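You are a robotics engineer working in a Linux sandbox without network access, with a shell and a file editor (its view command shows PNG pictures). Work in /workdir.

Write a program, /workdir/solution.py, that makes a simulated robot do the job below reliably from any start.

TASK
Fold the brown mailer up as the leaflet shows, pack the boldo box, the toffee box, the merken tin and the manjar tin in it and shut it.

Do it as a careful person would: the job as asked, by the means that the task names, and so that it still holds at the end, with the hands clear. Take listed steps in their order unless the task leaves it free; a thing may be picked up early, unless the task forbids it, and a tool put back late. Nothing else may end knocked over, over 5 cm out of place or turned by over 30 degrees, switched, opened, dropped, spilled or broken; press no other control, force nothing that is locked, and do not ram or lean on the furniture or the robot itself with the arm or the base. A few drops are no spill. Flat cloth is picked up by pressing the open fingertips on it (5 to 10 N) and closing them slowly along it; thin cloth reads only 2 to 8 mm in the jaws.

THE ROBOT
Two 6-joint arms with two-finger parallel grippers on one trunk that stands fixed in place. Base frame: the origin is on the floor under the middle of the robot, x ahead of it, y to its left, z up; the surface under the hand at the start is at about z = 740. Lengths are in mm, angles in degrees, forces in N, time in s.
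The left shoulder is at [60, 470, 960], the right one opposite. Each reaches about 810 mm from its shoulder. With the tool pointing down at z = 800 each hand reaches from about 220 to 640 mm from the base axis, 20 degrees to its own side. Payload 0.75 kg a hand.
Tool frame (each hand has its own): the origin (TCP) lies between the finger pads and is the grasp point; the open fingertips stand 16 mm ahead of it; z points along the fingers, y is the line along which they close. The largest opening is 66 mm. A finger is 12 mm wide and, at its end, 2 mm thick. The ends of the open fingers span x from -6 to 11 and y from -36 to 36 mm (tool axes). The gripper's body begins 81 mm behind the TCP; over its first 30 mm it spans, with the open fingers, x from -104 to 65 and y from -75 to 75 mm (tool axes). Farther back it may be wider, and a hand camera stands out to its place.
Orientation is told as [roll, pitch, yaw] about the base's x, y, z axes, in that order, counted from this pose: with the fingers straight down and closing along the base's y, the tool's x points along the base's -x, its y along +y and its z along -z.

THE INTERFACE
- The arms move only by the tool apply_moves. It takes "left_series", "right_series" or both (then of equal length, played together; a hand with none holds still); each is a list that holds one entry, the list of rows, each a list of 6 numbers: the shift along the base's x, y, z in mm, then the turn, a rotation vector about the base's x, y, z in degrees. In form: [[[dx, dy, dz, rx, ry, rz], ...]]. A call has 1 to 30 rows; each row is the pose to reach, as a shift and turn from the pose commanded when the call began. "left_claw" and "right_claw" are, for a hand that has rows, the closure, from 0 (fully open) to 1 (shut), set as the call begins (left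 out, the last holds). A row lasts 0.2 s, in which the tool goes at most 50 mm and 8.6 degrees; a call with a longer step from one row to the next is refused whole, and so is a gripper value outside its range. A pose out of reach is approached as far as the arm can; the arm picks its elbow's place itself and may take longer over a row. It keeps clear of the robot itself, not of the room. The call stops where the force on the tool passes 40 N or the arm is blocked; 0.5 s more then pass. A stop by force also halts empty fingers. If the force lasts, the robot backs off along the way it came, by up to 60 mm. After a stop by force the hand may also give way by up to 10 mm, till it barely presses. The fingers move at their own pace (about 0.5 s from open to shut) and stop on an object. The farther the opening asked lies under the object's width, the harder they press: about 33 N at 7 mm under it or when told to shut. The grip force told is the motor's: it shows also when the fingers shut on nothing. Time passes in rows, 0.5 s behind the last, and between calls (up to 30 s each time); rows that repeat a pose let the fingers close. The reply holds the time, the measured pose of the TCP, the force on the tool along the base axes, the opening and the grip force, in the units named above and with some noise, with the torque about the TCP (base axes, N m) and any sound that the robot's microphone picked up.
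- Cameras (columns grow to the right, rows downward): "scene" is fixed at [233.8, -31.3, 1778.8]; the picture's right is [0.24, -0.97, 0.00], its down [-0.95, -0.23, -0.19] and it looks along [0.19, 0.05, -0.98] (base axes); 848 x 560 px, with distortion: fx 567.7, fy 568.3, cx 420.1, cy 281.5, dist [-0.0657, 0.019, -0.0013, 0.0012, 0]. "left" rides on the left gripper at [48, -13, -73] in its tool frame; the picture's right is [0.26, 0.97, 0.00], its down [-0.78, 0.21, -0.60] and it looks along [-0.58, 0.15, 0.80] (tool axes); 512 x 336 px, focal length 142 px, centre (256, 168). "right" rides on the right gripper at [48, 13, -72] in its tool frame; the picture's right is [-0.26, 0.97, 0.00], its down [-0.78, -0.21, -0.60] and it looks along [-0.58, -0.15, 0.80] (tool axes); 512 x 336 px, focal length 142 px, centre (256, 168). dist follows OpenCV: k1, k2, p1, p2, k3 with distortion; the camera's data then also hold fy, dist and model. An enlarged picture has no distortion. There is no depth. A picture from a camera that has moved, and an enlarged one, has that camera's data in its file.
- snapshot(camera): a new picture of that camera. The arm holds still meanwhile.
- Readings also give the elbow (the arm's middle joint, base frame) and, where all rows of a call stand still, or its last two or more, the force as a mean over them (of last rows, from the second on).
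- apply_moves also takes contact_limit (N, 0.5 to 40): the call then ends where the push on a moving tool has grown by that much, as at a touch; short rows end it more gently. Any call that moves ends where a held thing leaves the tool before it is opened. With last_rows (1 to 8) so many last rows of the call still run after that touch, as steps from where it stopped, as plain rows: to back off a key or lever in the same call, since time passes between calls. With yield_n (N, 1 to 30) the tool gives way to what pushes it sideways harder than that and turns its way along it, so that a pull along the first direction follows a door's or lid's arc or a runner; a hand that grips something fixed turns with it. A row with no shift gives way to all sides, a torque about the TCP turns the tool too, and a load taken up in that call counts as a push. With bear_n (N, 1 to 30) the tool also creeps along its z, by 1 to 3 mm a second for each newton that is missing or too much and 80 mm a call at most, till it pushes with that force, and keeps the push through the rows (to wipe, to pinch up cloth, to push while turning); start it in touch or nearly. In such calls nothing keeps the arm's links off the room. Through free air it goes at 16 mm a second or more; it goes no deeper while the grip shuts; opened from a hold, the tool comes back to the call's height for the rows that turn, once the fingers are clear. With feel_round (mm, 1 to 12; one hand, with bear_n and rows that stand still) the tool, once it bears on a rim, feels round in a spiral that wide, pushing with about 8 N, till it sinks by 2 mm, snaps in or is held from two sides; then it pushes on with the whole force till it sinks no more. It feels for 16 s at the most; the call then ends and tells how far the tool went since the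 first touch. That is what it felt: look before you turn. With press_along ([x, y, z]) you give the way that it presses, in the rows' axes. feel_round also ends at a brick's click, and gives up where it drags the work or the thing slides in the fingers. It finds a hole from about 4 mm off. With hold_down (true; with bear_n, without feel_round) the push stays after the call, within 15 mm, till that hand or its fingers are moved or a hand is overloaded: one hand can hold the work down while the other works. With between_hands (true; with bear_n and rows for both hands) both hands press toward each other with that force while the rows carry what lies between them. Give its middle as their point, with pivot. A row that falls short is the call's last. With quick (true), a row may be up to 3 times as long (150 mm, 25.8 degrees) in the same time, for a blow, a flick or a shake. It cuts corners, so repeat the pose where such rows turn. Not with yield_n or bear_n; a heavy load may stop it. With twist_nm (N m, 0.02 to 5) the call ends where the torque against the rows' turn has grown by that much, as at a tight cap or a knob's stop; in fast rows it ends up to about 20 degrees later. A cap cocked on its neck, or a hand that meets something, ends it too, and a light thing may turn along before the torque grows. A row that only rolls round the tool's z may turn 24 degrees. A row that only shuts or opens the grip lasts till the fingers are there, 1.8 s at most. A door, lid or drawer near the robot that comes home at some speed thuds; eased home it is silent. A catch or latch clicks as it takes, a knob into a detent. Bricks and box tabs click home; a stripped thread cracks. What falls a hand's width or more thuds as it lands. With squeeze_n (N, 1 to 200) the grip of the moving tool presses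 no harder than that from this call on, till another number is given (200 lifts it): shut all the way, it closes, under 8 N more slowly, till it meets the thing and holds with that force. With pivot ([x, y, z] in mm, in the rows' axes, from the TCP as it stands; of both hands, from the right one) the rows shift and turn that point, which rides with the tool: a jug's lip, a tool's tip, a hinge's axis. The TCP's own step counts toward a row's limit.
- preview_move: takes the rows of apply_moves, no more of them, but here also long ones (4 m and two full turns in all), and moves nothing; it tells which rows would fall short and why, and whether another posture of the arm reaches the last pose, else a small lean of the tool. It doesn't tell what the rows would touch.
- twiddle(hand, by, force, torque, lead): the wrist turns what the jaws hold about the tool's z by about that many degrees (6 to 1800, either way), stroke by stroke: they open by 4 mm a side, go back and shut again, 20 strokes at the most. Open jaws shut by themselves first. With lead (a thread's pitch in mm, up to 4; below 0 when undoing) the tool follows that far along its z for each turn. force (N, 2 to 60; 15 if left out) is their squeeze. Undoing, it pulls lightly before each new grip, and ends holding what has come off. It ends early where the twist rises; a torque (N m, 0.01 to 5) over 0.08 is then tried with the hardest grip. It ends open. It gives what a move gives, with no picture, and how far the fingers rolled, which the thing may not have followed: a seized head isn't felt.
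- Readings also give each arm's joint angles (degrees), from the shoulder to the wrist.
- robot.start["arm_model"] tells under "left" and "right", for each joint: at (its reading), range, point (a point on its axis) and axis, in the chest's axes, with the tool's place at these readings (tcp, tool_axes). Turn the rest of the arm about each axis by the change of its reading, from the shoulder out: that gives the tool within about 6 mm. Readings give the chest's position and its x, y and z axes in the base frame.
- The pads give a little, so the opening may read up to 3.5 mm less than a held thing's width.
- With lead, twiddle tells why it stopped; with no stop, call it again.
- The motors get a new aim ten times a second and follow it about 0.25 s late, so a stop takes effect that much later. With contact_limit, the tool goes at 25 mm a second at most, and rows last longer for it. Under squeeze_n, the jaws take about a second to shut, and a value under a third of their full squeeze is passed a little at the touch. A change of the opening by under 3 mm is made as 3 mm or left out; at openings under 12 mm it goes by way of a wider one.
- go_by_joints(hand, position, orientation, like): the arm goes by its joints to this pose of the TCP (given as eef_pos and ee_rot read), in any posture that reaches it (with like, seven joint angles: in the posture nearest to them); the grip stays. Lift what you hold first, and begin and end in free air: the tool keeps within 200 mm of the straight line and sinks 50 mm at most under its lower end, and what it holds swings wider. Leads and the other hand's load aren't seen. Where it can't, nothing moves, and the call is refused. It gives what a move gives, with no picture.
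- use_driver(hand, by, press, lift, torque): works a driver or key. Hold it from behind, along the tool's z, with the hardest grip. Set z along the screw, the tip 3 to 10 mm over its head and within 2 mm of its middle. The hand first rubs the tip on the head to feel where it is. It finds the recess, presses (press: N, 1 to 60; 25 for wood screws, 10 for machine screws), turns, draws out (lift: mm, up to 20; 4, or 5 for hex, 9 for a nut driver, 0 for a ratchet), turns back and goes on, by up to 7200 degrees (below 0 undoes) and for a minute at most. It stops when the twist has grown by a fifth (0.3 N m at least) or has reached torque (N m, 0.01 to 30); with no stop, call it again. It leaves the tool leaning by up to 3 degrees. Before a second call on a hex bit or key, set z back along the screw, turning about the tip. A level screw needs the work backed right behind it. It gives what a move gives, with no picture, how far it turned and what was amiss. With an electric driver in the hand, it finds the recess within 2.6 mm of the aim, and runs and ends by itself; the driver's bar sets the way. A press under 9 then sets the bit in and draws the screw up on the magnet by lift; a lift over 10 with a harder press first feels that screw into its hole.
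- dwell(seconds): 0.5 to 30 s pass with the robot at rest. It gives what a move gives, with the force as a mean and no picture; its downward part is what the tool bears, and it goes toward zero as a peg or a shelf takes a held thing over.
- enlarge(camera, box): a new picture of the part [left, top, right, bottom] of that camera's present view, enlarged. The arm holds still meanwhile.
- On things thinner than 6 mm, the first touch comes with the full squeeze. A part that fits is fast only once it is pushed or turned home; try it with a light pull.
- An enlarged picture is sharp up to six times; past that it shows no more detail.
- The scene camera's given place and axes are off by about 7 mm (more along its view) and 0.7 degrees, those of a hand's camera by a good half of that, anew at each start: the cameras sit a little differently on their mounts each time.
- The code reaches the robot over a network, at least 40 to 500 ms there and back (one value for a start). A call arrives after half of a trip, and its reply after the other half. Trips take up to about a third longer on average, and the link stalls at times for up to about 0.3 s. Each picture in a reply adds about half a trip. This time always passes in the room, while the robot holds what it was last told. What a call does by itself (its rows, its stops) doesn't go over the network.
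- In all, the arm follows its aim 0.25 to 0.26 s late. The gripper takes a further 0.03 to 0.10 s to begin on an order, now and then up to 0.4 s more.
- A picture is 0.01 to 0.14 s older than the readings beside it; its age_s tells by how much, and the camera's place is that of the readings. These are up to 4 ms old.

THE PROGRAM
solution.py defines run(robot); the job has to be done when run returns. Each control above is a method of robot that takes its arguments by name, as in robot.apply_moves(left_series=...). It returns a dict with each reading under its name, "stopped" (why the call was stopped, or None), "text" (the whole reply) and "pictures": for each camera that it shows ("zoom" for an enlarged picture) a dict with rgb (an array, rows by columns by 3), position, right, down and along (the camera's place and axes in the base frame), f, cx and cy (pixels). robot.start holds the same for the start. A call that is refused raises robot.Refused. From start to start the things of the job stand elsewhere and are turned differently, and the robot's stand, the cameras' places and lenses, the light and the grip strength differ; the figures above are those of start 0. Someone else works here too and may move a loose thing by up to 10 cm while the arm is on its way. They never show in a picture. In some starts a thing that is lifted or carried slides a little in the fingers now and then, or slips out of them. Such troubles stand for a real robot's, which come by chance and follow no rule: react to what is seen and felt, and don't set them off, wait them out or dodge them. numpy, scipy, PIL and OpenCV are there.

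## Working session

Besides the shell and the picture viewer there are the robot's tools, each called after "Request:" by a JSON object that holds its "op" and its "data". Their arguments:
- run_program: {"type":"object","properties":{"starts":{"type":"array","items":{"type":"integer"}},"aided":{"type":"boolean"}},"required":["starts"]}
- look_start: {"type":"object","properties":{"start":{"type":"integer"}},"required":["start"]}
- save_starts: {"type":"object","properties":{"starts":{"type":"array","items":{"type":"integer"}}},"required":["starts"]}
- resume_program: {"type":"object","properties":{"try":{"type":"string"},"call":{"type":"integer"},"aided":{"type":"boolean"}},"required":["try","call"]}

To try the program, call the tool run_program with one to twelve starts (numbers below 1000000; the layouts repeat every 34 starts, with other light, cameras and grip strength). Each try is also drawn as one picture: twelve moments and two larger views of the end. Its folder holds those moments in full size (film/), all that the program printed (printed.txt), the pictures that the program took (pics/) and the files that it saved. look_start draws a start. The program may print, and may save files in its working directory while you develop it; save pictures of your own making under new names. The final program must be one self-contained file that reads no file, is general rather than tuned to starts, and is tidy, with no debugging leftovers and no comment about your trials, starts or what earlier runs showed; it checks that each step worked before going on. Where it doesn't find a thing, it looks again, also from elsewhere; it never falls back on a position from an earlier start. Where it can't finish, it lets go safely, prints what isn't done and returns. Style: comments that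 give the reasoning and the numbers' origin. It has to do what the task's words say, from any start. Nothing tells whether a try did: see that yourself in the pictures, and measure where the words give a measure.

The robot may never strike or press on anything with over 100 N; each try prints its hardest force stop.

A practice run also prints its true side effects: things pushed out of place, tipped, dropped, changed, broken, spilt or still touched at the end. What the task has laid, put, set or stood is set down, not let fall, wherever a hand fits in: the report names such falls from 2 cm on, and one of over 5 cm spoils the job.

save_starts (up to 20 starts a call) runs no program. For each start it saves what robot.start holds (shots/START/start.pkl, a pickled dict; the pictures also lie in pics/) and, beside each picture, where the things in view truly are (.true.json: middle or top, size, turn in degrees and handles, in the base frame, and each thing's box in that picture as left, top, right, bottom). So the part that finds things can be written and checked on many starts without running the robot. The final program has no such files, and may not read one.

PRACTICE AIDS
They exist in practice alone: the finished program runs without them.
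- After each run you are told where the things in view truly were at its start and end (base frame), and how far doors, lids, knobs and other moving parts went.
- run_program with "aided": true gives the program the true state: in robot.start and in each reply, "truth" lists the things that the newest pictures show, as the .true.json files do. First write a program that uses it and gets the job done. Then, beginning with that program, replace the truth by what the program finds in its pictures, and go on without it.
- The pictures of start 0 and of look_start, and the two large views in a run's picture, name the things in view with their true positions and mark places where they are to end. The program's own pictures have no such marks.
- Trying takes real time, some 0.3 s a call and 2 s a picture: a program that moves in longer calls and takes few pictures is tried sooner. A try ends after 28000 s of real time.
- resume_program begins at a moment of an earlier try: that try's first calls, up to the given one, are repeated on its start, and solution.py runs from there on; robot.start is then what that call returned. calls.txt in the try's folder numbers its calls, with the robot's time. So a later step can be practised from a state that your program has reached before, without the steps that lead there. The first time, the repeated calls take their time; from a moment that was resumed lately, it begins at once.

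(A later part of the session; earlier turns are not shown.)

```bash
cd /workdir && cat src/p1_base.py src/p2_model.py
```

```text
import re

import cv2
import numpy as np
from scipy.ndimage import map_coordinates
from scipy.spatial.transform import Rotation

X, Y, Z = np.eye(3)
DOWN = np.diag([-1.0, 1, -1])       # tool axes with the fingers straight down, closing along y
TIP = np.array([2.5, 0, 16.0])      # midway between the fingertips, in tool axes
TABLE = 740.0
OPEN = 66.0
HANDS = ('left', 'right')
SIDE = {'left': 1, 'right': -1}
HAND = {1: 'left', -1: 'right'}
NO_OFFSET = (np.zeros(3), np.eye(3))


class Failed(Exception):
    """A step could not be done; the text says which."""


def vec(*a):
    return np.array(a, float)


def unit(v):
    return v / np.linalg.norm(v)


def rot(axis, deg=1.0):
    """Rotation matrix of the rotation vector axis * deg (degrees)."""
    x, y, z = np.radians(np.asarray(axis, float) * deg)
    a = (x * x + y * y + z * z) ** 0.5 + 1e-12
    k = np.array([[0, -z, y], [z, 0, -x], [-y, x, 0]]) / a
    return np.eye(3) + np.sin(a) * k + (1 - np.cos(a)) * k @ k


def rvec(R):
    return np.degrees(Rotation.from_matrix(R).as_rotvec())


def cross(a, b):
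    return a[..., [1, 2, 0]] * b[..., [2, 0, 1]] - a[..., [2, 0, 1]] * b[..., [1, 2, 0]]


def refine(misses, x, prior, spread, tolerances):
    """Gauss-Newton steps on misses (in units of their noise), with x held near its prior. Each step
    discounts the misses beyond its tolerance. Returns x and its remaining spread."""
    for tolerance in tolerances:
        r = misses(x)
        J = np.column_stack([(misses(x + 0.01 * step) - r) / 0.01 for step in np.diag(spread)])
        weight = 1 / (1 + (r / tolerance) ** 2)
        inverse = np.linalg.inv(J.T @ (weight[:, None] * J) + np.eye(len(x)))
        x = x - spread * (inverse @ (J.T @ (weight * r) + (x - prior) / spread))
    return x, spread * np.sqrt(np.diag(inverse))


def tool(azimuth, tilt, spin=0.0):
    """Tool axes with the fingers tilted from straight down toward the azimuth, then spun about
    themselves. With no spin the jaws close sideways, at +-90 in the plane of the tilt."""
    return rot(Z, azimuth) @ rot(Y, -tilt) @ DOWN @ rot(Z, spin)


def given_pose(picture):
    """A camera's place and its axes (right, down, along) as the robot tells them."""
    axes = np.column_stack([picture['right'], picture['down'], picture['along']])
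    return np.array(picture['position'], float), Rotation.from_matrix(axes).as_matrix()


# ---------------------------------------------------------------- the arms

class Arm:
    """One arm: where its tool truly is for given readings, and what to command to get there."""

    JOINTS = [0, 1, 3, 4, 5, 6]     # the third of the seven listed joints is a dummy
    # Corrections to the readings, with their expected size: joint zeros (deg), give under
    # gravity (deg per N m), the hand camera's seat (mm, deg) and the arm's foot (mm, deg).
    PRIOR = np.r_[np.zeros(6), 0, 0.25, 0.2, 0, 0, np.zeros(12)]
    SPREAD = np.r_[1, 1, 1, 3, 3, 3, 0.1, 0.2, 0.3, 0.3, 0.3, 3, 3, 3, 0.4, 0.4, 0.4, 10, 10, 10, 0.6, 0.6, 0.6]
    GIVE = vec(0.7, 0.16, 0.14, 0.85, 0.35, 2.0)     # of the joints' servos, degrees per N m

    def __init__(self, hand, start):
        model = start['arm_model'][hand]
        chest = np.array(start['chest position'], float)
        self.hand = hand
        self.zero = np.array(model['at'])[self.JOINTS]
        self.range = np.array(model['range'])[self.JOINTS]
        self.points = np.array(model['point'])[self.JOINTS] + chest
        self.axes = np.array([unit(a) for a in np.array(model['axis'])[self.JOINTS]])
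        self.tcp = np.array(model['tcp']) + chest
        self.tcp_axes = Rotation.from_matrix(np.array(model['tool_axes']).T).as_matrix()
        self.wrist = self.tcp_axes.T @ (self.tcp - self.points[4]) + TIP     # from the wrist to the tip
        self.fix = self.PRIOR.copy()
        self.parked = self.solve(self.chain, vec(350, 320 * SIDE[hand], 910), DOWN, self.zero)
        self.read(start)
        self.restart()

    def chain(self, q):
        """Tip, tool axes, Jacobian (per degree) and gravity torques at joint angles q."""
        R, t, A, P = np.eye(3), np.zeros(3), np.zeros((6, 3)), np.zeros((6, 3))
        for i in range(6):
            A[i], P[i] = R @ self.axes[i], R @ self.points[i] + t
            r = rot(self.axes[i], q[i] - self.zero[i])
            t, R = t + R @ (self.points[i] - r @ self.points[i]), R @ r
        tcp, R = R @ self.tcp + t, R @ self.tcp_axes
        tip = tcp + R @ TIP
        # Link masses (kg) and their middles, estimated for an arm of this size.
        mass = vec(0, 0.8, 0.35, 0.4, 0.15, 0.65)
        middle = np.array([P[0], 0.3 * P[1] + 0.7 * P[2], (P[2] + P[3]) / 2, (P[3] + P[4]) / 2,
                           P[4] + 45 * R[:, 2], tcp + R @ vec(-15, 0, -105)])
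        lever = np.cumsum((mass[:, None] * middle)[::-1], 0)[::-1] - np.cumsum(mass[::-1])[::-1, None] * P
        gravity = 9.81e-3 * (A * cross(lever, -Z)).sum(1)
        return tip, R, np.vstack([np.radians(cross(A, tip - P)).T, A.T]), gravity

    def true(self, q, fix=None):
        """Like chain, for where the tool truly is when the joints read q."""
        fix = self.fix if fix is None else fix
        gravity = self.chain(q)[3]
        tip, R, J, _ = self.chain(q + fix[:6] + np.r_[0, fix[6:11]] * gravity)
        foot, turn = self.points[1], rot(fix[20:23])
        return foot + turn @ (tip - foot) + fix[17:20], turn @ R, J, gravity

    @staticmethod
    def solve(model, tip, R, q):
        """Joint angles near q at which the model reaches the pose, or None."""
        for _ in range(25):
            p, Q, J, _ = model(q)
            miss = np.r_[tip - p, rvec(R @ Q.T)]
            if np.abs(miss).max() < 0.02:
                return q
            step = np.linalg.solve(J.T @ J + 1e-5 * np.eye(6), J.T @ miss)
            q = q + step * min(1, 25 / np.abs(step).max())
        return None

    def reach(self, tip, R, q, margin):
        """Joint readings for a true pose, or None if it lies within so many degrees of a joint's stop."""
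        q = self.solve(self.true, tip, R, q)
        inside = q is not None and (q > self.range[:, 0] + margin).all() and (q < self.range[:, 1] - margin).all()
        return q if inside else None

    def posture(self, tip, R, flipped):
        """Joint readings for a true pose, with the wrist bent its usual way or the other; or None."""
        wrist = tip - R @ self.wrist
        q = self.solve(self.chain, wrist + DOWN @ self.wrist, DOWN, self.zero)
        for roll, spin in ((0, 0), (70, 0), (-70, 0), (0, 120), (140, -120), (-140, 120)):
            found = None if q is None else self.solve(self.true, tip, R, np.r_[q[:3], roll, 50, spin])
            if found is not None:
                if (found[4] < 0) != flipped:
                    found = found * (1, 1, 1, 1, -1, 1) + (0, 0, 0, 180, 0, 180)
                return self.reach(tip, R, (found + 180) % 360 - 180, 4)
        return None

    def read(self, reply):
        R = Rotation.from_euler('xyz', reply[self.hand + '_ee_rot'], degrees=True).as_matrix() @ DOWN
        self.reading = (np.array(reply[self.hand + '_eef_pos']) + R @ TIP, R)
        joints = np.array(reply[self.hand + '_joint angles'])[self.JOINTS]
        q = self.solve(self.chain, *self.reading, joints)
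        self.q = joints if q is None else q
        self.tip, self.R = self.true(self.q)[:2]
        self.force = np.array(reply[self.hand + '_contact_force'])
        self.width = reply[self.hand + '_gripper_width']

    def restart(self):
        """Take the present pose as the aim."""
        self.aim, self.push = (self.tip, self.R), np.zeros(3)
        self.aim_q, self.strain, self.drag = self.q.copy(), np.zeros(6), np.zeros(6)
        self.rebase()

    def rebase(self):
        """At the start and after a stop, the robot counts from the present pose and itself allows for the sag."""
        tip, R = self.command_for(self.q, 0, 0, NO_OFFSET)
        self.command, self.offset = self.reading, (self.reading[0] - tip, self.reading[1] @ R.T)

    def strain_for(self, q, push):
        """How far the soft joints must be commanded beyond q for the tip to push with that force."""
        return self.GIVE * (np.degrees(self.chain(q)[2][:3].T) @ push / 1000)

    def command_for(self, q, strain, drag, offset=None):
        """The pose to command so that the joints come to rest at q. Each joint stops short by its
        friction on the side it comes from (drag, -1 to 1) and sags under gravity. The numbers
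        (degrees, and degrees per N m) were fitted to readings of free moves."""
        gravity = self.chain(q)[3]
        friction = vec(0.09, 0.28 + 0.07 * abs(gravity[1]), 0.45, 0.22, 0.2, 0.18)
        tip, R = self.chain(q + strain + friction * drag - vec(0, 0.15, 0.07, 0.4, 0.25, 0) * gravity)[:2]
        shift, turn = offset or self.offset
        return tip + shift, turn @ R

    def learn(self):
        """In free air, what is left between aim and pose is an offset of the command."""
        tip, R = self.chain(self.aim_q)[:2]
        self.offset = (self.offset[0] + tip - self.reading[0], R @ self.reading[1].T @ self.offset[1])
        self.aim_q = self.q.copy()

    def seat(self, picture):
        """The hand camera's nominal place and axes, from the tip and in tool axes."""
        tip, R = self.reading
        place, axes = given_pose(picture)
        return R.T @ (place - tip), R.T @ axes

    def camera(self, q, seat, fix=None):
        """The hand camera's true place and axes."""
        fix = self.fix if fix is None else fix
        tip, R = self.true(q, fix)[:2]
        return tip + R @ (seat[0] + fix[11:14]), R @ rot(fix[14:17]) @ seat[1]

    def calibrate(self, sights):
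        """Fit the corrections to (joints, seat, measured camera pose); returns the misses in mm."""
        def misses(fix):
            poses = [(self.camera(q, seat, fix), seen) for q, seat, seen in sights]
            return np.array([np.r_[p - seen[0], 3 * rvec(R @ seen[1].T)] for (p, R), seen in poses])

        # A picture places the camera to about 0.4 mm; one degree counts as 3 mm.
        self.correct(refine(lambda f: misses(f).ravel() / 0.4, self.fix, self.PRIOR, self.SPREAD, (30, 4, 2.5, 2.5))[0])
        return np.linalg.norm(misses(self.fix), axis=1)

    def correct(self, fix):
        self.fix = fix
        self.tip, self.R = self.true(self.q)[:2]
        self.aim = self.true(self.aim_q)[:2]


class Rig:
    """Moves the fingertips along paths given in true coordinates."""

    def __init__(self, robot):
        self.robot = robot
        self.arm = {h: Arm(h, robot.start) for h in HANDS}
        self.clicks = 0

    def take(self, reply):
        if 'left_eef_pos' in reply:
            for arm in self.arm.values():
                arm.read(reply)
        self.clicks += sum(line.count('click') for line in reply['text'].split('\n') if line.startswith('heard'))
        return reply

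    def plan(self, ways, speed):
        """Rows for each hand. A way point is (tip, axes) or (tip, axes, force to push with);
        None keeps the tip or the axes as they are."""
        last = {h: (a.aim, a.push, a.aim_q, a.strain, a.drag) for h, a in self.arm.items() if h in ways}
        rows = {h: [] for h in ways}
        for i in range(max(len(w) for w in ways.values())):
            legs = {}
            for h, way in ways.items():
                (p0, R0), f0 = last[h][:2]
                p1, R1, f1 = (*way[min(i, len(way) - 1)], np.zeros(3))[:3]
                legs[h] = (np.zeros(3) if p1 is None else p1 - p0, np.zeros(3) if R1 is None else rvec(R1 @ R0.T), f1 - f0)
            # A row lasts 0.2 s; 6.5 degrees leave room under the limit of 8.6 for friction's share.
            count = max(max(np.linalg.norm(leg, axis=1) / (0.2 * speed, 6.5, 5)) for leg in legs.values())
            count = max(1, int(np.ceil(count - 1e-6)))
            for h, (shift, turn, rise) in legs.items():
                for _ in range(count):
                    (p, R), push, q0, strain0, drag = last[h]
                    pose, push = (p + shift / count, rot(turn, 1 / count) @ R), push + rise / count
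                    q = self.arm[h].reach(*pose, q0, 1)
                    if q is None:
                        raise Failed(f'the {h} hand cannot reach {np.round(pose[0])}')
                    strain = self.arm[h].strain_for(q, push)
                    last[h] = (pose, push, q, strain, np.clip(drag + (q + strain - q0 - strain0) / 0.04, -1, 1))
                    rows[h].append(last[h])
        return rows

    def move(self, ways, speed=100, jaws=None, hold=0, free=False, carrying=False, **options):
        """Play way points of one or both hands, and then hold rows more. jaws is the opening in mm for
        the first hand, or a dict; free says that the move ends touching nothing, so that its miss can
        be learned from."""
        rows = {h: r + r[-1:] * hold for h, r in self.plan(ways, speed).items()}
        jaws = {} if jaws is None else jaws if isinstance(jaws, dict) else {next(iter(ways)): jaws}
        options |= {h + '_claw': float(np.clip(1 - width / OPEN, 0, 1)) for h, width in jaws.items()}
        for _ in range(40):
            steps = self.commands(rows)
            for h, step in steps.items():
                tip, R = self.arm[h].command
                options[h + '_series'] = [[np.r_[p - Q @ TIP - tip + R @ TIP, rvec(Q @ R.T)].tolist() for _, (p, Q) in step[:30]]]
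            reply = self.take(self.robot.apply_moves(**options))
            stop = reply['stopped']
            if stop and (carrying or 'left the tool' not in stop):
                for arm in self.arm.values():
                    arm.restart()
                raise Failed(f'the move was stopped: {stop}')
            # Card that gives way between the fingers is told as a lost load; the move then goes on.
            row = re.search(r'in row (\d+)', reply['text']) if stop else None
            done = max(1, int(row[1]) - 1) if row else 30
            for h, step in steps.items():
                arm = self.arm[h]
                (arm.aim, arm.push, arm.aim_q, arm.strain, arm.drag), arm.command = step[:done][-1]
                if f'{h} hand out of reach' in reply['text']:
                    free = False
                    arm.rebase()
            rows = {h: [row for row, _ in step[done:]] for h, step in steps.items()}
            rest = len(next(iter(rows.values())))
            if stop:        # a stop takes the push off both hands
                for h, arm in self.arm.items():
                    rows[h] = rows.get(h) or [(arm.aim, arm.push, arm.aim_q, arm.strain, arm.drag)] * max(rest, 1)
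                    arm.rebase()
            elif not rest:
                break
        for h in ways if free else ():
            self.arm[h].learn()

    def commands(self, rows):
        """Each row with its command. Rows that the corrections make longer than 50 mm or 8.6 degrees are split."""
        steps = {h: [(row, self.arm[h].command_for(*row[2:])) for row in r] for h, r in rows.items()}
        out = {h: [] for h in steps}
        last = {h: self.arm[h].command for h in steps}
        for both in zip(*steps.values()):
            legs = {h: (p - last[h][0], rvec(R @ last[h][1].T)) for h, (_, (p, R)) in zip(steps, both)}
            parts = 1 + int(max(max(np.linalg.norm(d) / 46, np.linalg.norm(w) / 8.4) for d, w in legs.values()))
            for h, (row, command) in zip(steps, both):
                out[h] += [(row, (last[h][0] + legs[h][0] * k / parts, rot(legs[h][1], k / parts) @ last[h][1]))
                           for k in range(1, parts + 1)]
                last[h] = command
        return out

    def swing(self, hand, q, halvings=3):
        """Go by the joints to the angles q, through free air; a way that is refused as too wide is halved."""
        arm = self.arm[hand]
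        if np.abs(q - arm.aim_q).max() < 3:
            return
        tip, R = arm.command_for(q, 0, 0, NO_OFFSET)
        angles = Rotation.from_matrix(R @ DOWN).as_euler('xyz', degrees=True)
        try:
            reply = self.take(self.robot.go_by_joints(hand=hand, position=(tip - R @ TIP).tolist(),
                                                      orientation=angles.tolist(), like=np.insert(q, 2, 0).tolist()))
        except self.robot.Refused:
            if not halvings:
                raise Failed(f'the {hand} arm finds no way to {np.round(tip)}')
            half = (arm.aim_q + q) / 2
            half[4] = np.copysign(max(abs(half[4]), 12), half[4])       # a straight wrist has no clear posture
            self.swing(hand, half, halvings - 1)
            return self.swing(hand, q, halvings - 1)
        arm.restart()
        if reply['stopped']:
            raise Failed(f'the {hand} arm was stopped on its way')
        arm.command, arm.offset, arm.aim, arm.aim_q = (tip, R), NO_OFFSET, arm.true(q)[:2], q

    def park(self, hand):
        """Take the hand up and aside, out of the other's way and of the scene camera's view."""
        arm = self.arm[hand]
        self.swing(hand, np.r_[arm.parked[:3], arm.aim_q[3:]])

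    def travel(self, hand, tip, R, flipped=False):
        """Bring the hand to a pose in free air. The wrist is turned round at the parking place."""
        arm = self.arm[hand]
        q = arm.posture(tip, R, flipped)
        if q is None:
            raise Failed(f'the {hand} hand cannot reach {np.round(tip)}')
        if np.abs(q - arm.aim_q)[3:].max() > 45:
            self.park(hand)
            self.swing(hand, np.r_[arm.parked[:3], q[3:]])
        self.swing(hand, q)

    def settle(self, hand, within=0.8):
        """Repeat the last aim in free air till the tip is that close to it."""
        for _ in range(3):
            if np.linalg.norm(self.arm[hand].tip - self.arm[hand].aim[0]) > within:
                self.move({hand: [(None, None)]}, free=True)

    def approach(self, hand, way, jaws, flipped=False):
        """Come to the end of a way through free air, by the joints to its beginning."""
        self.travel(hand, *way[0][:2], flipped)
        self.move({hand: way}, 150, jaws, free=True, squeeze_n=200)

    def wait(self, seconds):
        self.take(self.robot.dwell(seconds=seconds))

# ---------------------------------------------------------------- the mailer

# Flat blank, measured in enlarged pictures: u runs from the floor's middle toward the lid, v to the
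# left, w up from the card's middle plane. A panel: its parent, a point and the direction of its
# crease (a positive turn folds it up), and its outline; the left half is given, the right mirrored.
CARD = 2.8
FRONT, LID, TUCK, TUCK_END = 56.5, 115.4, 225.0, 276.5          # creases along u
WING, EAR, OUTER, TOP, INNER, INNER_END = 91.8, 99.8, 103.4, 162.3, 169.0, 224.5    # along v
FRONT_END = 114.0
ACROSS = {
    'floor': (None, None, None, [(FRONT, OUTER), (-FRONT, OUTER)]),
    'front': ('floor', (-FRONT, 0), Y, [(-FRONT, EAR), (-FRONT_END, EAR), (-FRONT_END, 11), (-106, 7), (-104, 0)]),
    'back': ('floor', (FRONT, 0), -Y, [(LID, EAR), (FRONT, EAR)]),
    'lid': ('back', (LID, 0), -Y, [(TUCK, WING), (LID, WING)]),
    'tuck': ('lid', (TUCK, 0), -Y, [(TUCK_END, 66), (274.9, 74), (270.3, 80.8), (263.5, 85.4), (255.5, 87), (TUCK, 87)]),
}
SIDEWAYS = {
    'front ear': ('front', (0, EAR), X, [(-59.5, EAR), (-59.5, 146.5), (-64, 151), (-97, 151), (-111, 127), (-112.5, EAR)]),
    'back ear': ('back', (0, EAR), X, [(112.5, EAR), (111, 127), (97, 151), (64, 151), (59.5, 146.5), (59.5, EAR)]),
    'outer': ('floor', (0, OUTER), X, [(57.5, OUTER), (57.5, TOP), (-57.5, TOP), (-57.5, OUTER)]),
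    'top': ('outer', (0, TOP), X, [(53.5, TOP), (53.5, INNER), (-53.5, INNER), (-53.5, TOP)]),
    'inner': ('top', (0, INNER), X, [(53.2, INNER), (50, INNER_END), (-50, INNER_END), (-53.2, INNER)]),
    'wing': ('lid', (0, WING), X, [(218, WING), (200, 141), (164, 141), (141, 127), (129.5, 116.5), (122, 107), (116.5, WING)]),
}


def all_panels():
    panels = {}
    for name, (parent, point, axis, half) in ACROSS.items():
        panels[name] = (parent, point, axis, np.array(half + [(u, -v) for u, v in half[::-1] if v]))
    for hand, s in SIDE.items():
        for name, (parent, point, axis, outline) in SIDEWAYS.items():
            parent = parent if parent in ACROSS else f'{hand} {parent}'
            panels[f'{hand} {name}'] = (parent, (0, s * point[1]), s * axis, np.array(outline[::s]) * (1, s))
    return panels


def rim(step=5):
    """Points along the panels' outlines: their panels' numbers, and for each its (u, v) with those
    1 mm inward and 1 mm along."""
    numbers, points = [], []
    for number, (_, _, _, outline) in enumerate(PANELS.values()):
        for a, b in zip(outline, np.roll(outline, -1, 0)):
            count, (du, dv) = int(np.linalg.norm(b - a) / step), unit(b - a)
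            numbers += [number] * count
            points += [a + (b - a) * (k + 0.5) / count + [(0, 0), (-dv, du), (du, dv)] for k in range(count)]
    return np.array(numbers), np.array(points)


def panel_map():
    """The panels' numbers on a 1 mm grid of (u + 300, v + 300); -1 is no card."""
    grid = np.full((600, 600), -1, np.int16)
    for number, (_, _, _, outline) in enumerate(PANELS.values()):
        cv2.fillPoly(grid, [np.int32(16 * (outline[:, ::-1] + 300))], number, shift=4)
    return grid


PANELS = all_panels()
RIM_PANEL, RIM = rim()
PANEL_MAP = panel_map()
CORNER_SPLITS = np.cumsum([len(panel[3]) for panel in PANELS.values()])[:-1]


class Mailer:
    """Where the mailer lies and how far each crease is folded."""

    def __init__(self, origin, yaw, folds=None):
        self.origin, self.yaw = np.array(origin, float), yaw       # the table under the floor's middle
        self.folds = {name: 0.0 for name in PANELS if name != 'floor'} | (folds or {})
        self.frames = {}

    def but(self, folds):
        return Mailer(self.origin, self.yaw, self.folds | folds)

    def moved(self, x, y, turn):
        return Mailer(self.origin + (x, y, 0), self.yaw + turn, self.folds)

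    def at(self, u, v, z=0.0):
        """A point given in the mailer's own axes, z above the table."""
        return self.origin + rot(Z, self.yaw) @ vec(u, v, z)

    def along(self, u, v, z=0.0):
        return rot(Z, self.yaw) @ vec(u, v, z)

    def own(self, point):
        return rot(Z, -self.yaw) @ (point - self.origin)

    def frame(self, name):
        """Turn and shift that take a panel's flat (u, v, w) to the base frame."""
        if name not in self.frames:
            parent, point, axis, _ = PANELS[name]
            if parent is None:
                self.frames[name] = rot(Z, self.yaw), self.origin + CARD / 2 * Z
            else:
                R, t = self.frame(parent)
                turn, point = rot(axis, self.folds[name]), vec(*point, 0)
                self.frames[name] = R @ turn, t + R @ (point - turn @ point)
        return self.frames[name]

    def on(self, name, u, v, w=0.0):
        R, t = self.frame(name)
        return R @ vec(u, v, w) + t

    def corners(self):
        return np.vstack([panel[3] @ self.frame(name)[0].T[:2] + self.frame(name)[1] for name, panel in PANELS.items()])

    def outline(self, eye):
        """For each rim point, on the face that is turned to the eye: itself, and the points 1 mm
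        inward and 1 mm along the rim."""
        R, t = (np.array(a)[RIM_PANEL] for a in zip(*map(self.frame, PANELS)))
        face = np.sign(((eye - t) * R[:, :, 2]).sum(1))
        return RIM @ R[:, :, :2].transpose(0, 2, 1) + (t + CARD / 2 * face[:, None] * R[:, :, 2])[:, None]

    def first_hit(self, eye, points):
        """How far in front of each point the card is first met from the eye (below 0: behind it),
        and the normal of the panel that is met."""
        length = np.linalg.norm(points - eye, axis=1)
        ahead, normals = np.full(len(points), -1e3), np.zeros_like(points)
        for number, name in enumerate(PANELS):
            R, t = self.frame(name)
            start, rays = (eye - t) @ R, (points - eye) @ R
            share = (np.copysign(CARD / 2, start[2]) - start[2]) / (rays[:, 2] + 1e-9)
            cell = np.clip(start[:2] + share[:, None] * rays[:, :2] + 300.5, 0, 599).astype(int)
            hit = (PANEL_MAP[cell[:, 0], cell[:, 1]] == number) & (share > 0) & ((1 - share) * length > ahead)
            ahead[hit], normals[hit] = ((1 - share) * length)[hit], R[:, 2] * np.sign(start[2])
        return ahead, normals

    def shows(self, eye):
        """Which rim points show as an edge: those that are not hidden or seen edge-on, and beyond
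        which no card goes on in about the same plane."""
        points, inward, _ = self.outline(eye).transpose(1, 0, 2)
        ahead, normals = self.first_hit(eye, points + 2 * (inward - points))
        beyond, others = self.first_hit(eye, points - 4.5 * (inward - points))
        flush = (np.abs(beyond) < 8) & ((normals * others).sum(1) > 0.85)
        slant = (normals * (eye - points)).sum(1) / np.linalg.norm(eye - points, axis=1)
        return (np.abs(ahead) < 1) & (beyond < 12) & ~flush & (slant > 0.12)


# ---------------------------------------------------------------- the goods

# Length, width and height; the tins are round.
GOODS = {'toffee box': (66, 40, 22), 'boldo box': (70, 42, 30), 'manjar tin': (50, 50, 30), 'merken tin': (42, 42, 30)}


class Good:
    """A box or tin: its middle, the way its length points, and which of its three sizes
    now are its length, width and height (it may have tumbled)."""

    def __init__(self, name, centre, yaw, order=(0, 1, 2)):
        self.name, self.centre, self.yaw, self.order = name, np.array(centre, float), yaw, order
        self.length, self.width, self.height = (GOODS[name][k] for k in order)
        self.round = 'tin' in name and order[2] == 2

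    def shape(self):
        """Points that span it, from its middle and in its own axes."""
        if 'tin' in self.name:
            points = [(np.cos(a), np.sin(a), z) for a in np.radians(np.arange(0, 360, 15)) for z in (-1, 1)]
        else:
            points = [(x, y, z) for x in (-1, 1) for y in (-1, 1) for z in (-1, 1)]
        return (np.array(points) * GOODS[self.name] / 2)[:, self.order]

    def points(self):
        return self.centre + self.shape() @ rot(Z, self.yaw).T
```

```bash
cd /workdir && sed -n 280,496p src/p5_job.py
```

```text
        self.go(HAND[s], [(tip, R), (tip - 120 * R[:, 2], R)], 120)

    def hold_wall(self, s):
        """Take a finished side wall and press the box onto the table by it."""
        m, hand = self.mailer, HAND[s]
        tip, R = m.at(-20, s * 100, 35), side_tool(m, s, 0, 0)
        self.rig.approach(hand, [(tip + 90 * Z, R), (tip + 40 * Z, R)], 30)
        self.go(hand, [(tip, R)], 80, free=True)
        self.go(hand, [(tip, R)], jaws=0, hold=4)
        self.go(hand, [(tip, R, -14 * Z)])

    def release(self, hand, jaws, way):
        """Take the push off, open, and leave along shifts from where the hand is."""
        arm = self.rig.arm[hand]
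        self.go(hand, [(None, None)])
        self.go(hand, [(arm.tip, None)], jaws=jaws, hold=3)
        self.go(hand, [(arm.tip + shift, None) for shift in way])

    def drag(self, goal):
        """Slide the flat card under both hands' fingertips. They press where the hands, 150 mm wide,
        stay clear of the robot's base, which ends at x = 170."""
        m, spots = self.mailer, {}
        for hand, s in SIDE.items():
            spots[hand] = next(((u, s * v) for u, v in ((0, 178), (30, 178), (85, 128)) if min(m.at(u, s * v)[0], goal.at(u, s * v)[0]) > 282), (165, s * 80))

        def way(hand, share, z, force=0):
            k = Mailer(m.origin + share * (goal.origin - m.origin), m.yaw + share * (goal.yaw - m.yaw))
            ahead = goal.at(*spots[hand]) - m.at(*spots[hand])
            pull = 0.35 * ahead / max(15, np.linalg.norm(ahead)) * (share > 0)     # the card's friction on the table
            return k.at(*spots[hand], z), tool(-95 * SIDE[hand], 13, 180), force * (pull - Z)

        for hand, s in SIDE.items():
            tip, R, _ = way(hand, 0, 15)
            self.rig.approach(hand, [(tip + m.along(0, 40 * s, 120), R), (tip + 50 * Z, R), (tip, R)], 0)
        self.rig.move({h: [way(h, 0, CARD + 2), way(h, 0, CARD + 2, 14)] for h in HANDS}, 50)
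        self.rig.move({h: [way(h, share, CARD + 2, 14) for share in np.linspace(0.1, 1, 5)] for h in HANDS}, 50)
        for _ in range(3):
            miss = {h: (way(h, 1, 0)[0] - arm.tip) * (1, 1, 0) for h, arm in self.rig.arm.items()}
            if max(np.linalg.norm(d) for d in miss.values()) < 3:
                break
            self.rig.move({h: [(arm.aim[0] + 0.8 * miss[h], None, arm.push)] for h, arm in self.rig.arm.items()}, 30)
        self.rig.move({h: [(arm.tip, None), (arm.tip + goal.along(0, 30 * SIDE[h], 90), None)] for h, arm in self.rig.arm.items()}, 80)

    def shift(self, goal):
        """Slide the box by its front wall."""
        m, hand = self.mailer, 'right'

        def pose(k, back=0):
            R = rot(k.along(0, 1), m.folds['front'] - 90) @ rot(k.along(1, 0), 8) @ tool(k.yaw, 0, -90)
            return k.on('front', -FRONT - 30, -60) - back * R[:, 2], R

        self.rig.approach(hand, [pose(m, 90), pose(m, 40)], 24)
        self.go(hand, [pose(m)], 80, free=True)
        self.go(hand, [pose(m)], jaws=0, hold=4)
        self.go(hand, [pose(goal)], 40, free=True)
        self.rig.settle(hand)
        self.release(hand, 24, [-90 * pose(goal)[1][:, 2]])

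    def bring(self, place):
        """Bring the mailer to a place; a degree counts as 3 mm. If it resists, twice the tolerance will do."""
        def miss():
            return np.abs(vec(1, 1, 3) * (vec(*self.mailer.origin[:2], self.mailer.yaw) - place[:3])).max() / place[3]

        def slide():
            goal = Mailer((*place[:2], TABLE), place[2], self.mailer.folds)
            (self.shift if goal.folds['front'] > 55 else self.drag)(goal)
            self.mailer = goal

        try:
            self.until('moving the mailer', lambda: miss() < 1, slide, {})
        except Failed:
            if miss() > 2:
                raise

    # ------------------------------------------------------------ front and back wall

    def lift_edge(self, hand, R, flipped, crease, out, length, top, forces):
        """Crease a flat flap: one finger's pad pushes on its edge toward the crease and follows its arc."""
        def pad(angle, force=0, off=0):
            point = crease + (length + off) * ray(out, angle) - CARD / 2 * ray(out, angle + 90)
            return finger(point, R, OPEN, out), R, -force * ray(out, angle)

        beside, edge = pad(0, 0, 3)[0], pad(0)[0]
        self.rig.approach(hand, [(beside + 90 * Z, R), (beside + 40 * Z, R)], OPEN, flipped)
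        self.go(hand, [(beside + 10 * Z, R)], free=True)
        self.go(hand, [(beside, R), (beside, R, -5 * Z), (edge, R, -6 * Z - 5 * out)], 40, hold=2)
        # The pad sticks on the table; it slides on to the edge only while the push on the table fades.
        self.go(hand, [(edge, R, -down * Z - forces[0] * out) for down in (6, 5, 4, 3, 2, 1)], 40, hold=1)
        self.go(hand, [pad(a, ramp(a, (25, top), forces)) for a in np.r_[0, 1, 2, 3.5, np.linspace(5, top, 13)]], 40, hold=3)
        self.go(hand, [pad(0.75 * top, 0.6 * forces[1]), pad(0.5 * top, 0, 3), pad(0.38 * top, 0, 13)], 50)

    def lift_ear(self, e):
        """Give the left ear of a flat wall a slope, so that the jaws can take it."""
        m = self.mailer
        self.pin(-1, 70 if e > 0 else -50, 60, 14)
        self.lift_edge('left', tool(m.yaw - 90, 8, -90), False, m.at(80 * e, EAR, CARD / 2), m.along(0, 1), 51.2, 53, (7, 7))
        self.go('left', [(self.rig.arm['left'].aim[0] + 70 * Z, None)])
        self.unpin(-1)

    def tilt_wall(self, e):
        """Take the sloping ear by its two edges and roll the wall up by it, as far as the table lets the
        hand lean. The other hand then pins the floor, which the lid's weight would tip up."""
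        m, arm, out, ear = self.mailer, self.rig.arm['left'], self.mailer.along(e, 0), f'left {WALL[e]} ear'
        lean, spin, v, top = (-5, 90, 124, 58) if e > 0 else (25, -90, 120, 54)
        R, crease, start = rot(m.along(1, 0), -lean) @ tool(m.yaw, 0, spin), m.at(e * FRONT, v, CARD / 2), m.folds[WALL[e]]
        near, far = ((m.on(ear, e * u, v) - crease) @ out for u in (59.5, 111))

        def pose(roll, force=0, back=0):
            turn = rot(cross(out, Z), roll)
            return crease + turn @ ((near + far) / 2 * out + (CARD / 2 + 7 * abs(R[2, 0])) * Z - back * R[:, 2]), turn @ R, -force * Z

        self.rig.approach('left', [pose(0, 0, 90)], far - near + 14)
        self.go('left', [pose(0, 0, 10)], 80, free=True)
        self.go('left', [pose(0, 0, 1)], 40)
        self.go('left', [pose(0, 0, 1)], 40, far - near - 14, hold=5, squeeze_n=20)
        if abs(arm.width - far + near) > 6:
            raise Failed('the jaws missed the ear')
        self.go('left', [pose(roll, 10) for roll in np.r_[0:10:2.5, np.linspace(10, top, 5)]], 60)
        self.pin(-1, *((15, 85) if e > 0 else (-25, 70)), 10)
        self.rig.wait(15)
        rest = 0.55 * (start + top) - start + 8
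        self.go('left', [pose(roll, 10) for roll in np.linspace(top, rest, 5)], 60)
        self.go('left', [pose(rest, 4)], 60, arm.width + 7, hold=3)
        self.go('left', [pose(rest, 0, 12)], 60)
        self.go('left', [pose(rest, 0, 70), (pose(rest, 0, 70)[0] + 30 * Z, R)])

    def raise_wall(self, e):
        """With the wall tilted, one finger gets under the ear. The jaws take its faces and bend the
        wall to 140 degrees, so that it springs back to about upright."""
        self.tilt_wall(e)
        self.look({WALL[e]: 25}, 'right')
        m, arm = self.mailer, self.rig.arm['left']
        if m.folds[WALL[e]] < 15:
            raise Failed('the wall stayed flat')
        lean, v = (33, 131) if e > 0 else (37, 128)
        R = rot(m.along(1, 0), -lean) @ tool(m.yaw, 0, 90 * e)

        def pose(angle, force=0, back=0):
            turn = rot(m.along(0, -e), angle - 90)
            return m.at(e * FRONT, v, CARD / 2) + turn @ (36 * Z - back * R[:, 2]), turn @ R, -force * Z

        self.rig.approach('left', [pose(70, 0, 110), pose(55, 0, 70)], OPEN, e > 0)
        self.go('left', [pose(51, 0, 35)], 60, free=True)
        self.go('left', [pose(49, 0, 10), pose(47)], 40)
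        self.go('left', [pose(49)], 25, 30, hold=4)
        self.go('left', [pose(51)], 25, 0, hold=6)
        self.go('left', [pose(57, 6)], 40)
        self.unpin(-1)
        self.rig.park('right')
        self.go('left', [pose(angle, 6) for angle in np.linspace(57, 141, 13)], 60)
        self.rig.wait(SET_TIME)
        self.go('left', [pose(angle, 6) for angle in np.linspace(141, 84, 8)] + [pose(84)], 60)
        self.go('left', [pose(82)], 60, 36, hold=3)
        self.go('left', [pose(82, 0, 50), (pose(82, 0, 110)[0] + m.along(0, 30), None)])

    # ------------------------------------------------------------ ears and wings

    def sweep(self, hand, pose, start, top):
        """Push a flap in to the angle top with the shut fingertips; pose(angle, off, back, returning)
        is theirs, off from the card and drawn back by so many mm."""
        self.rig.approach(hand, [pose(start, 10, 100), pose(start, 10, 45)], 0)
        self.go(hand, [pose(start, 8)], 60, free=True)
        self.go(hand, [pose(angle) for angle in np.linspace(start, top, 13)], 50)
        self.rig.wait(SET_TIME)
        self.go(hand, [pose(angle, 0, 0, True) for angle in np.linspace(top, 85, 6)] + [pose(75, 4, back, True) for back in (0, 100)], 120)

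    def push_ear(self, s, e):
        """The push comes low on the ear, where it does not lay the wall over; the wall rights itself under it."""
        m, wall, ear = self.mailer, WALL[e], f'{HAND[s]} {WALL[e]} ear'
        start = m.folds[ear]

        def pose(angle, off=0, back=0, returning=False):
            k = m.but({ear: angle, wall: ramp(angle, (start, start + 25), (m.folds[wall], 88))})
            outside = -k.frame(ear)[0][:, 2]
            R = tool(m.yaw - s * (90 + e * ramp(angle, (0, 140), (15, -20) if e > 0 else (10, 0))), 48, 90 * s)
            height = 13 if returning else ramp(angle, (80, 135), (24, 16))
            return k.on(ear, e * (FRONT + height), s * (EAR + 37), -CARD / 2) + outside * (corner(R, outside) + off) - back * R[:, 2], R

        self.sweep(HAND[s], pose, start, 145)

    def push_ears(self, s):
        self.pin(-s, -12, 10, 14, 25)
        for e in WALL:
            if self.mailer.folds[f'{HAND[s]} {WALL[e]} ear'] < 68:
                self.push_ear(s, e)
        self.unpin(-s)

    def push_wing(self, s):
        """A wing that stays under 86 degrees catches on the side wall when the lid comes down."""
        m, wing = self.mailer, f'{HAND[s]} wing'

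        def pose(angle, off=0, back=0, returning=False):
            k = m.but({wing: angle})
            outside = -k.frame(wing)[0][:, 2]
            R = tool(m.yaw - s * (90 + ramp(angle, (0, 140), (22, -15))), 62)
            return k.on(wing, 178, s * (WING + 37), -CARD / 2) + outside * (corner(R, outside) + off) - back * R[:, 2], R

        self.hold_tuck(-s)
        self.sweep(HAND[s], pose, m.folds[wing], 154)
        back, out = -self.rig.arm[HAND[-s]].R[:, 2], m.along(0, -s)
        self.release(HAND[-s], 36, [15 * back + 50 * out, 20 * back + 130 * out])

    # ------------------------------------------------------------ side walls

    def crease_top(self, s):
        """Bend the inner wall over to 150 degrees while the outer wall lies flat. Once the wall is up,
        no finger could start these creases."""
        m, hand, out = self.mailer, HAND[s], self.mailer.along(0, s)
        crease, length = m.at(-15, s * TOP, CARD / 2), INNER_END - TOP

        def pose(angle, back=0):
            under = max(angle, 69)
            tip = crease + length * ray(out, angle) - ramp(angle, (70, 150), (21, 10)) * ray(out, under) - 3 * ray(out, under + 90)
            return tip + back * out, side_tool(m, s, ramp(angle, (70, 150), (44, 25)), 0)

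        self.pin(-s, -22, 38, 14, 22)
        way = [(pose(24, 45)[0] + 25 * Z, pose(24)[1]), pose(24, 20)]
```

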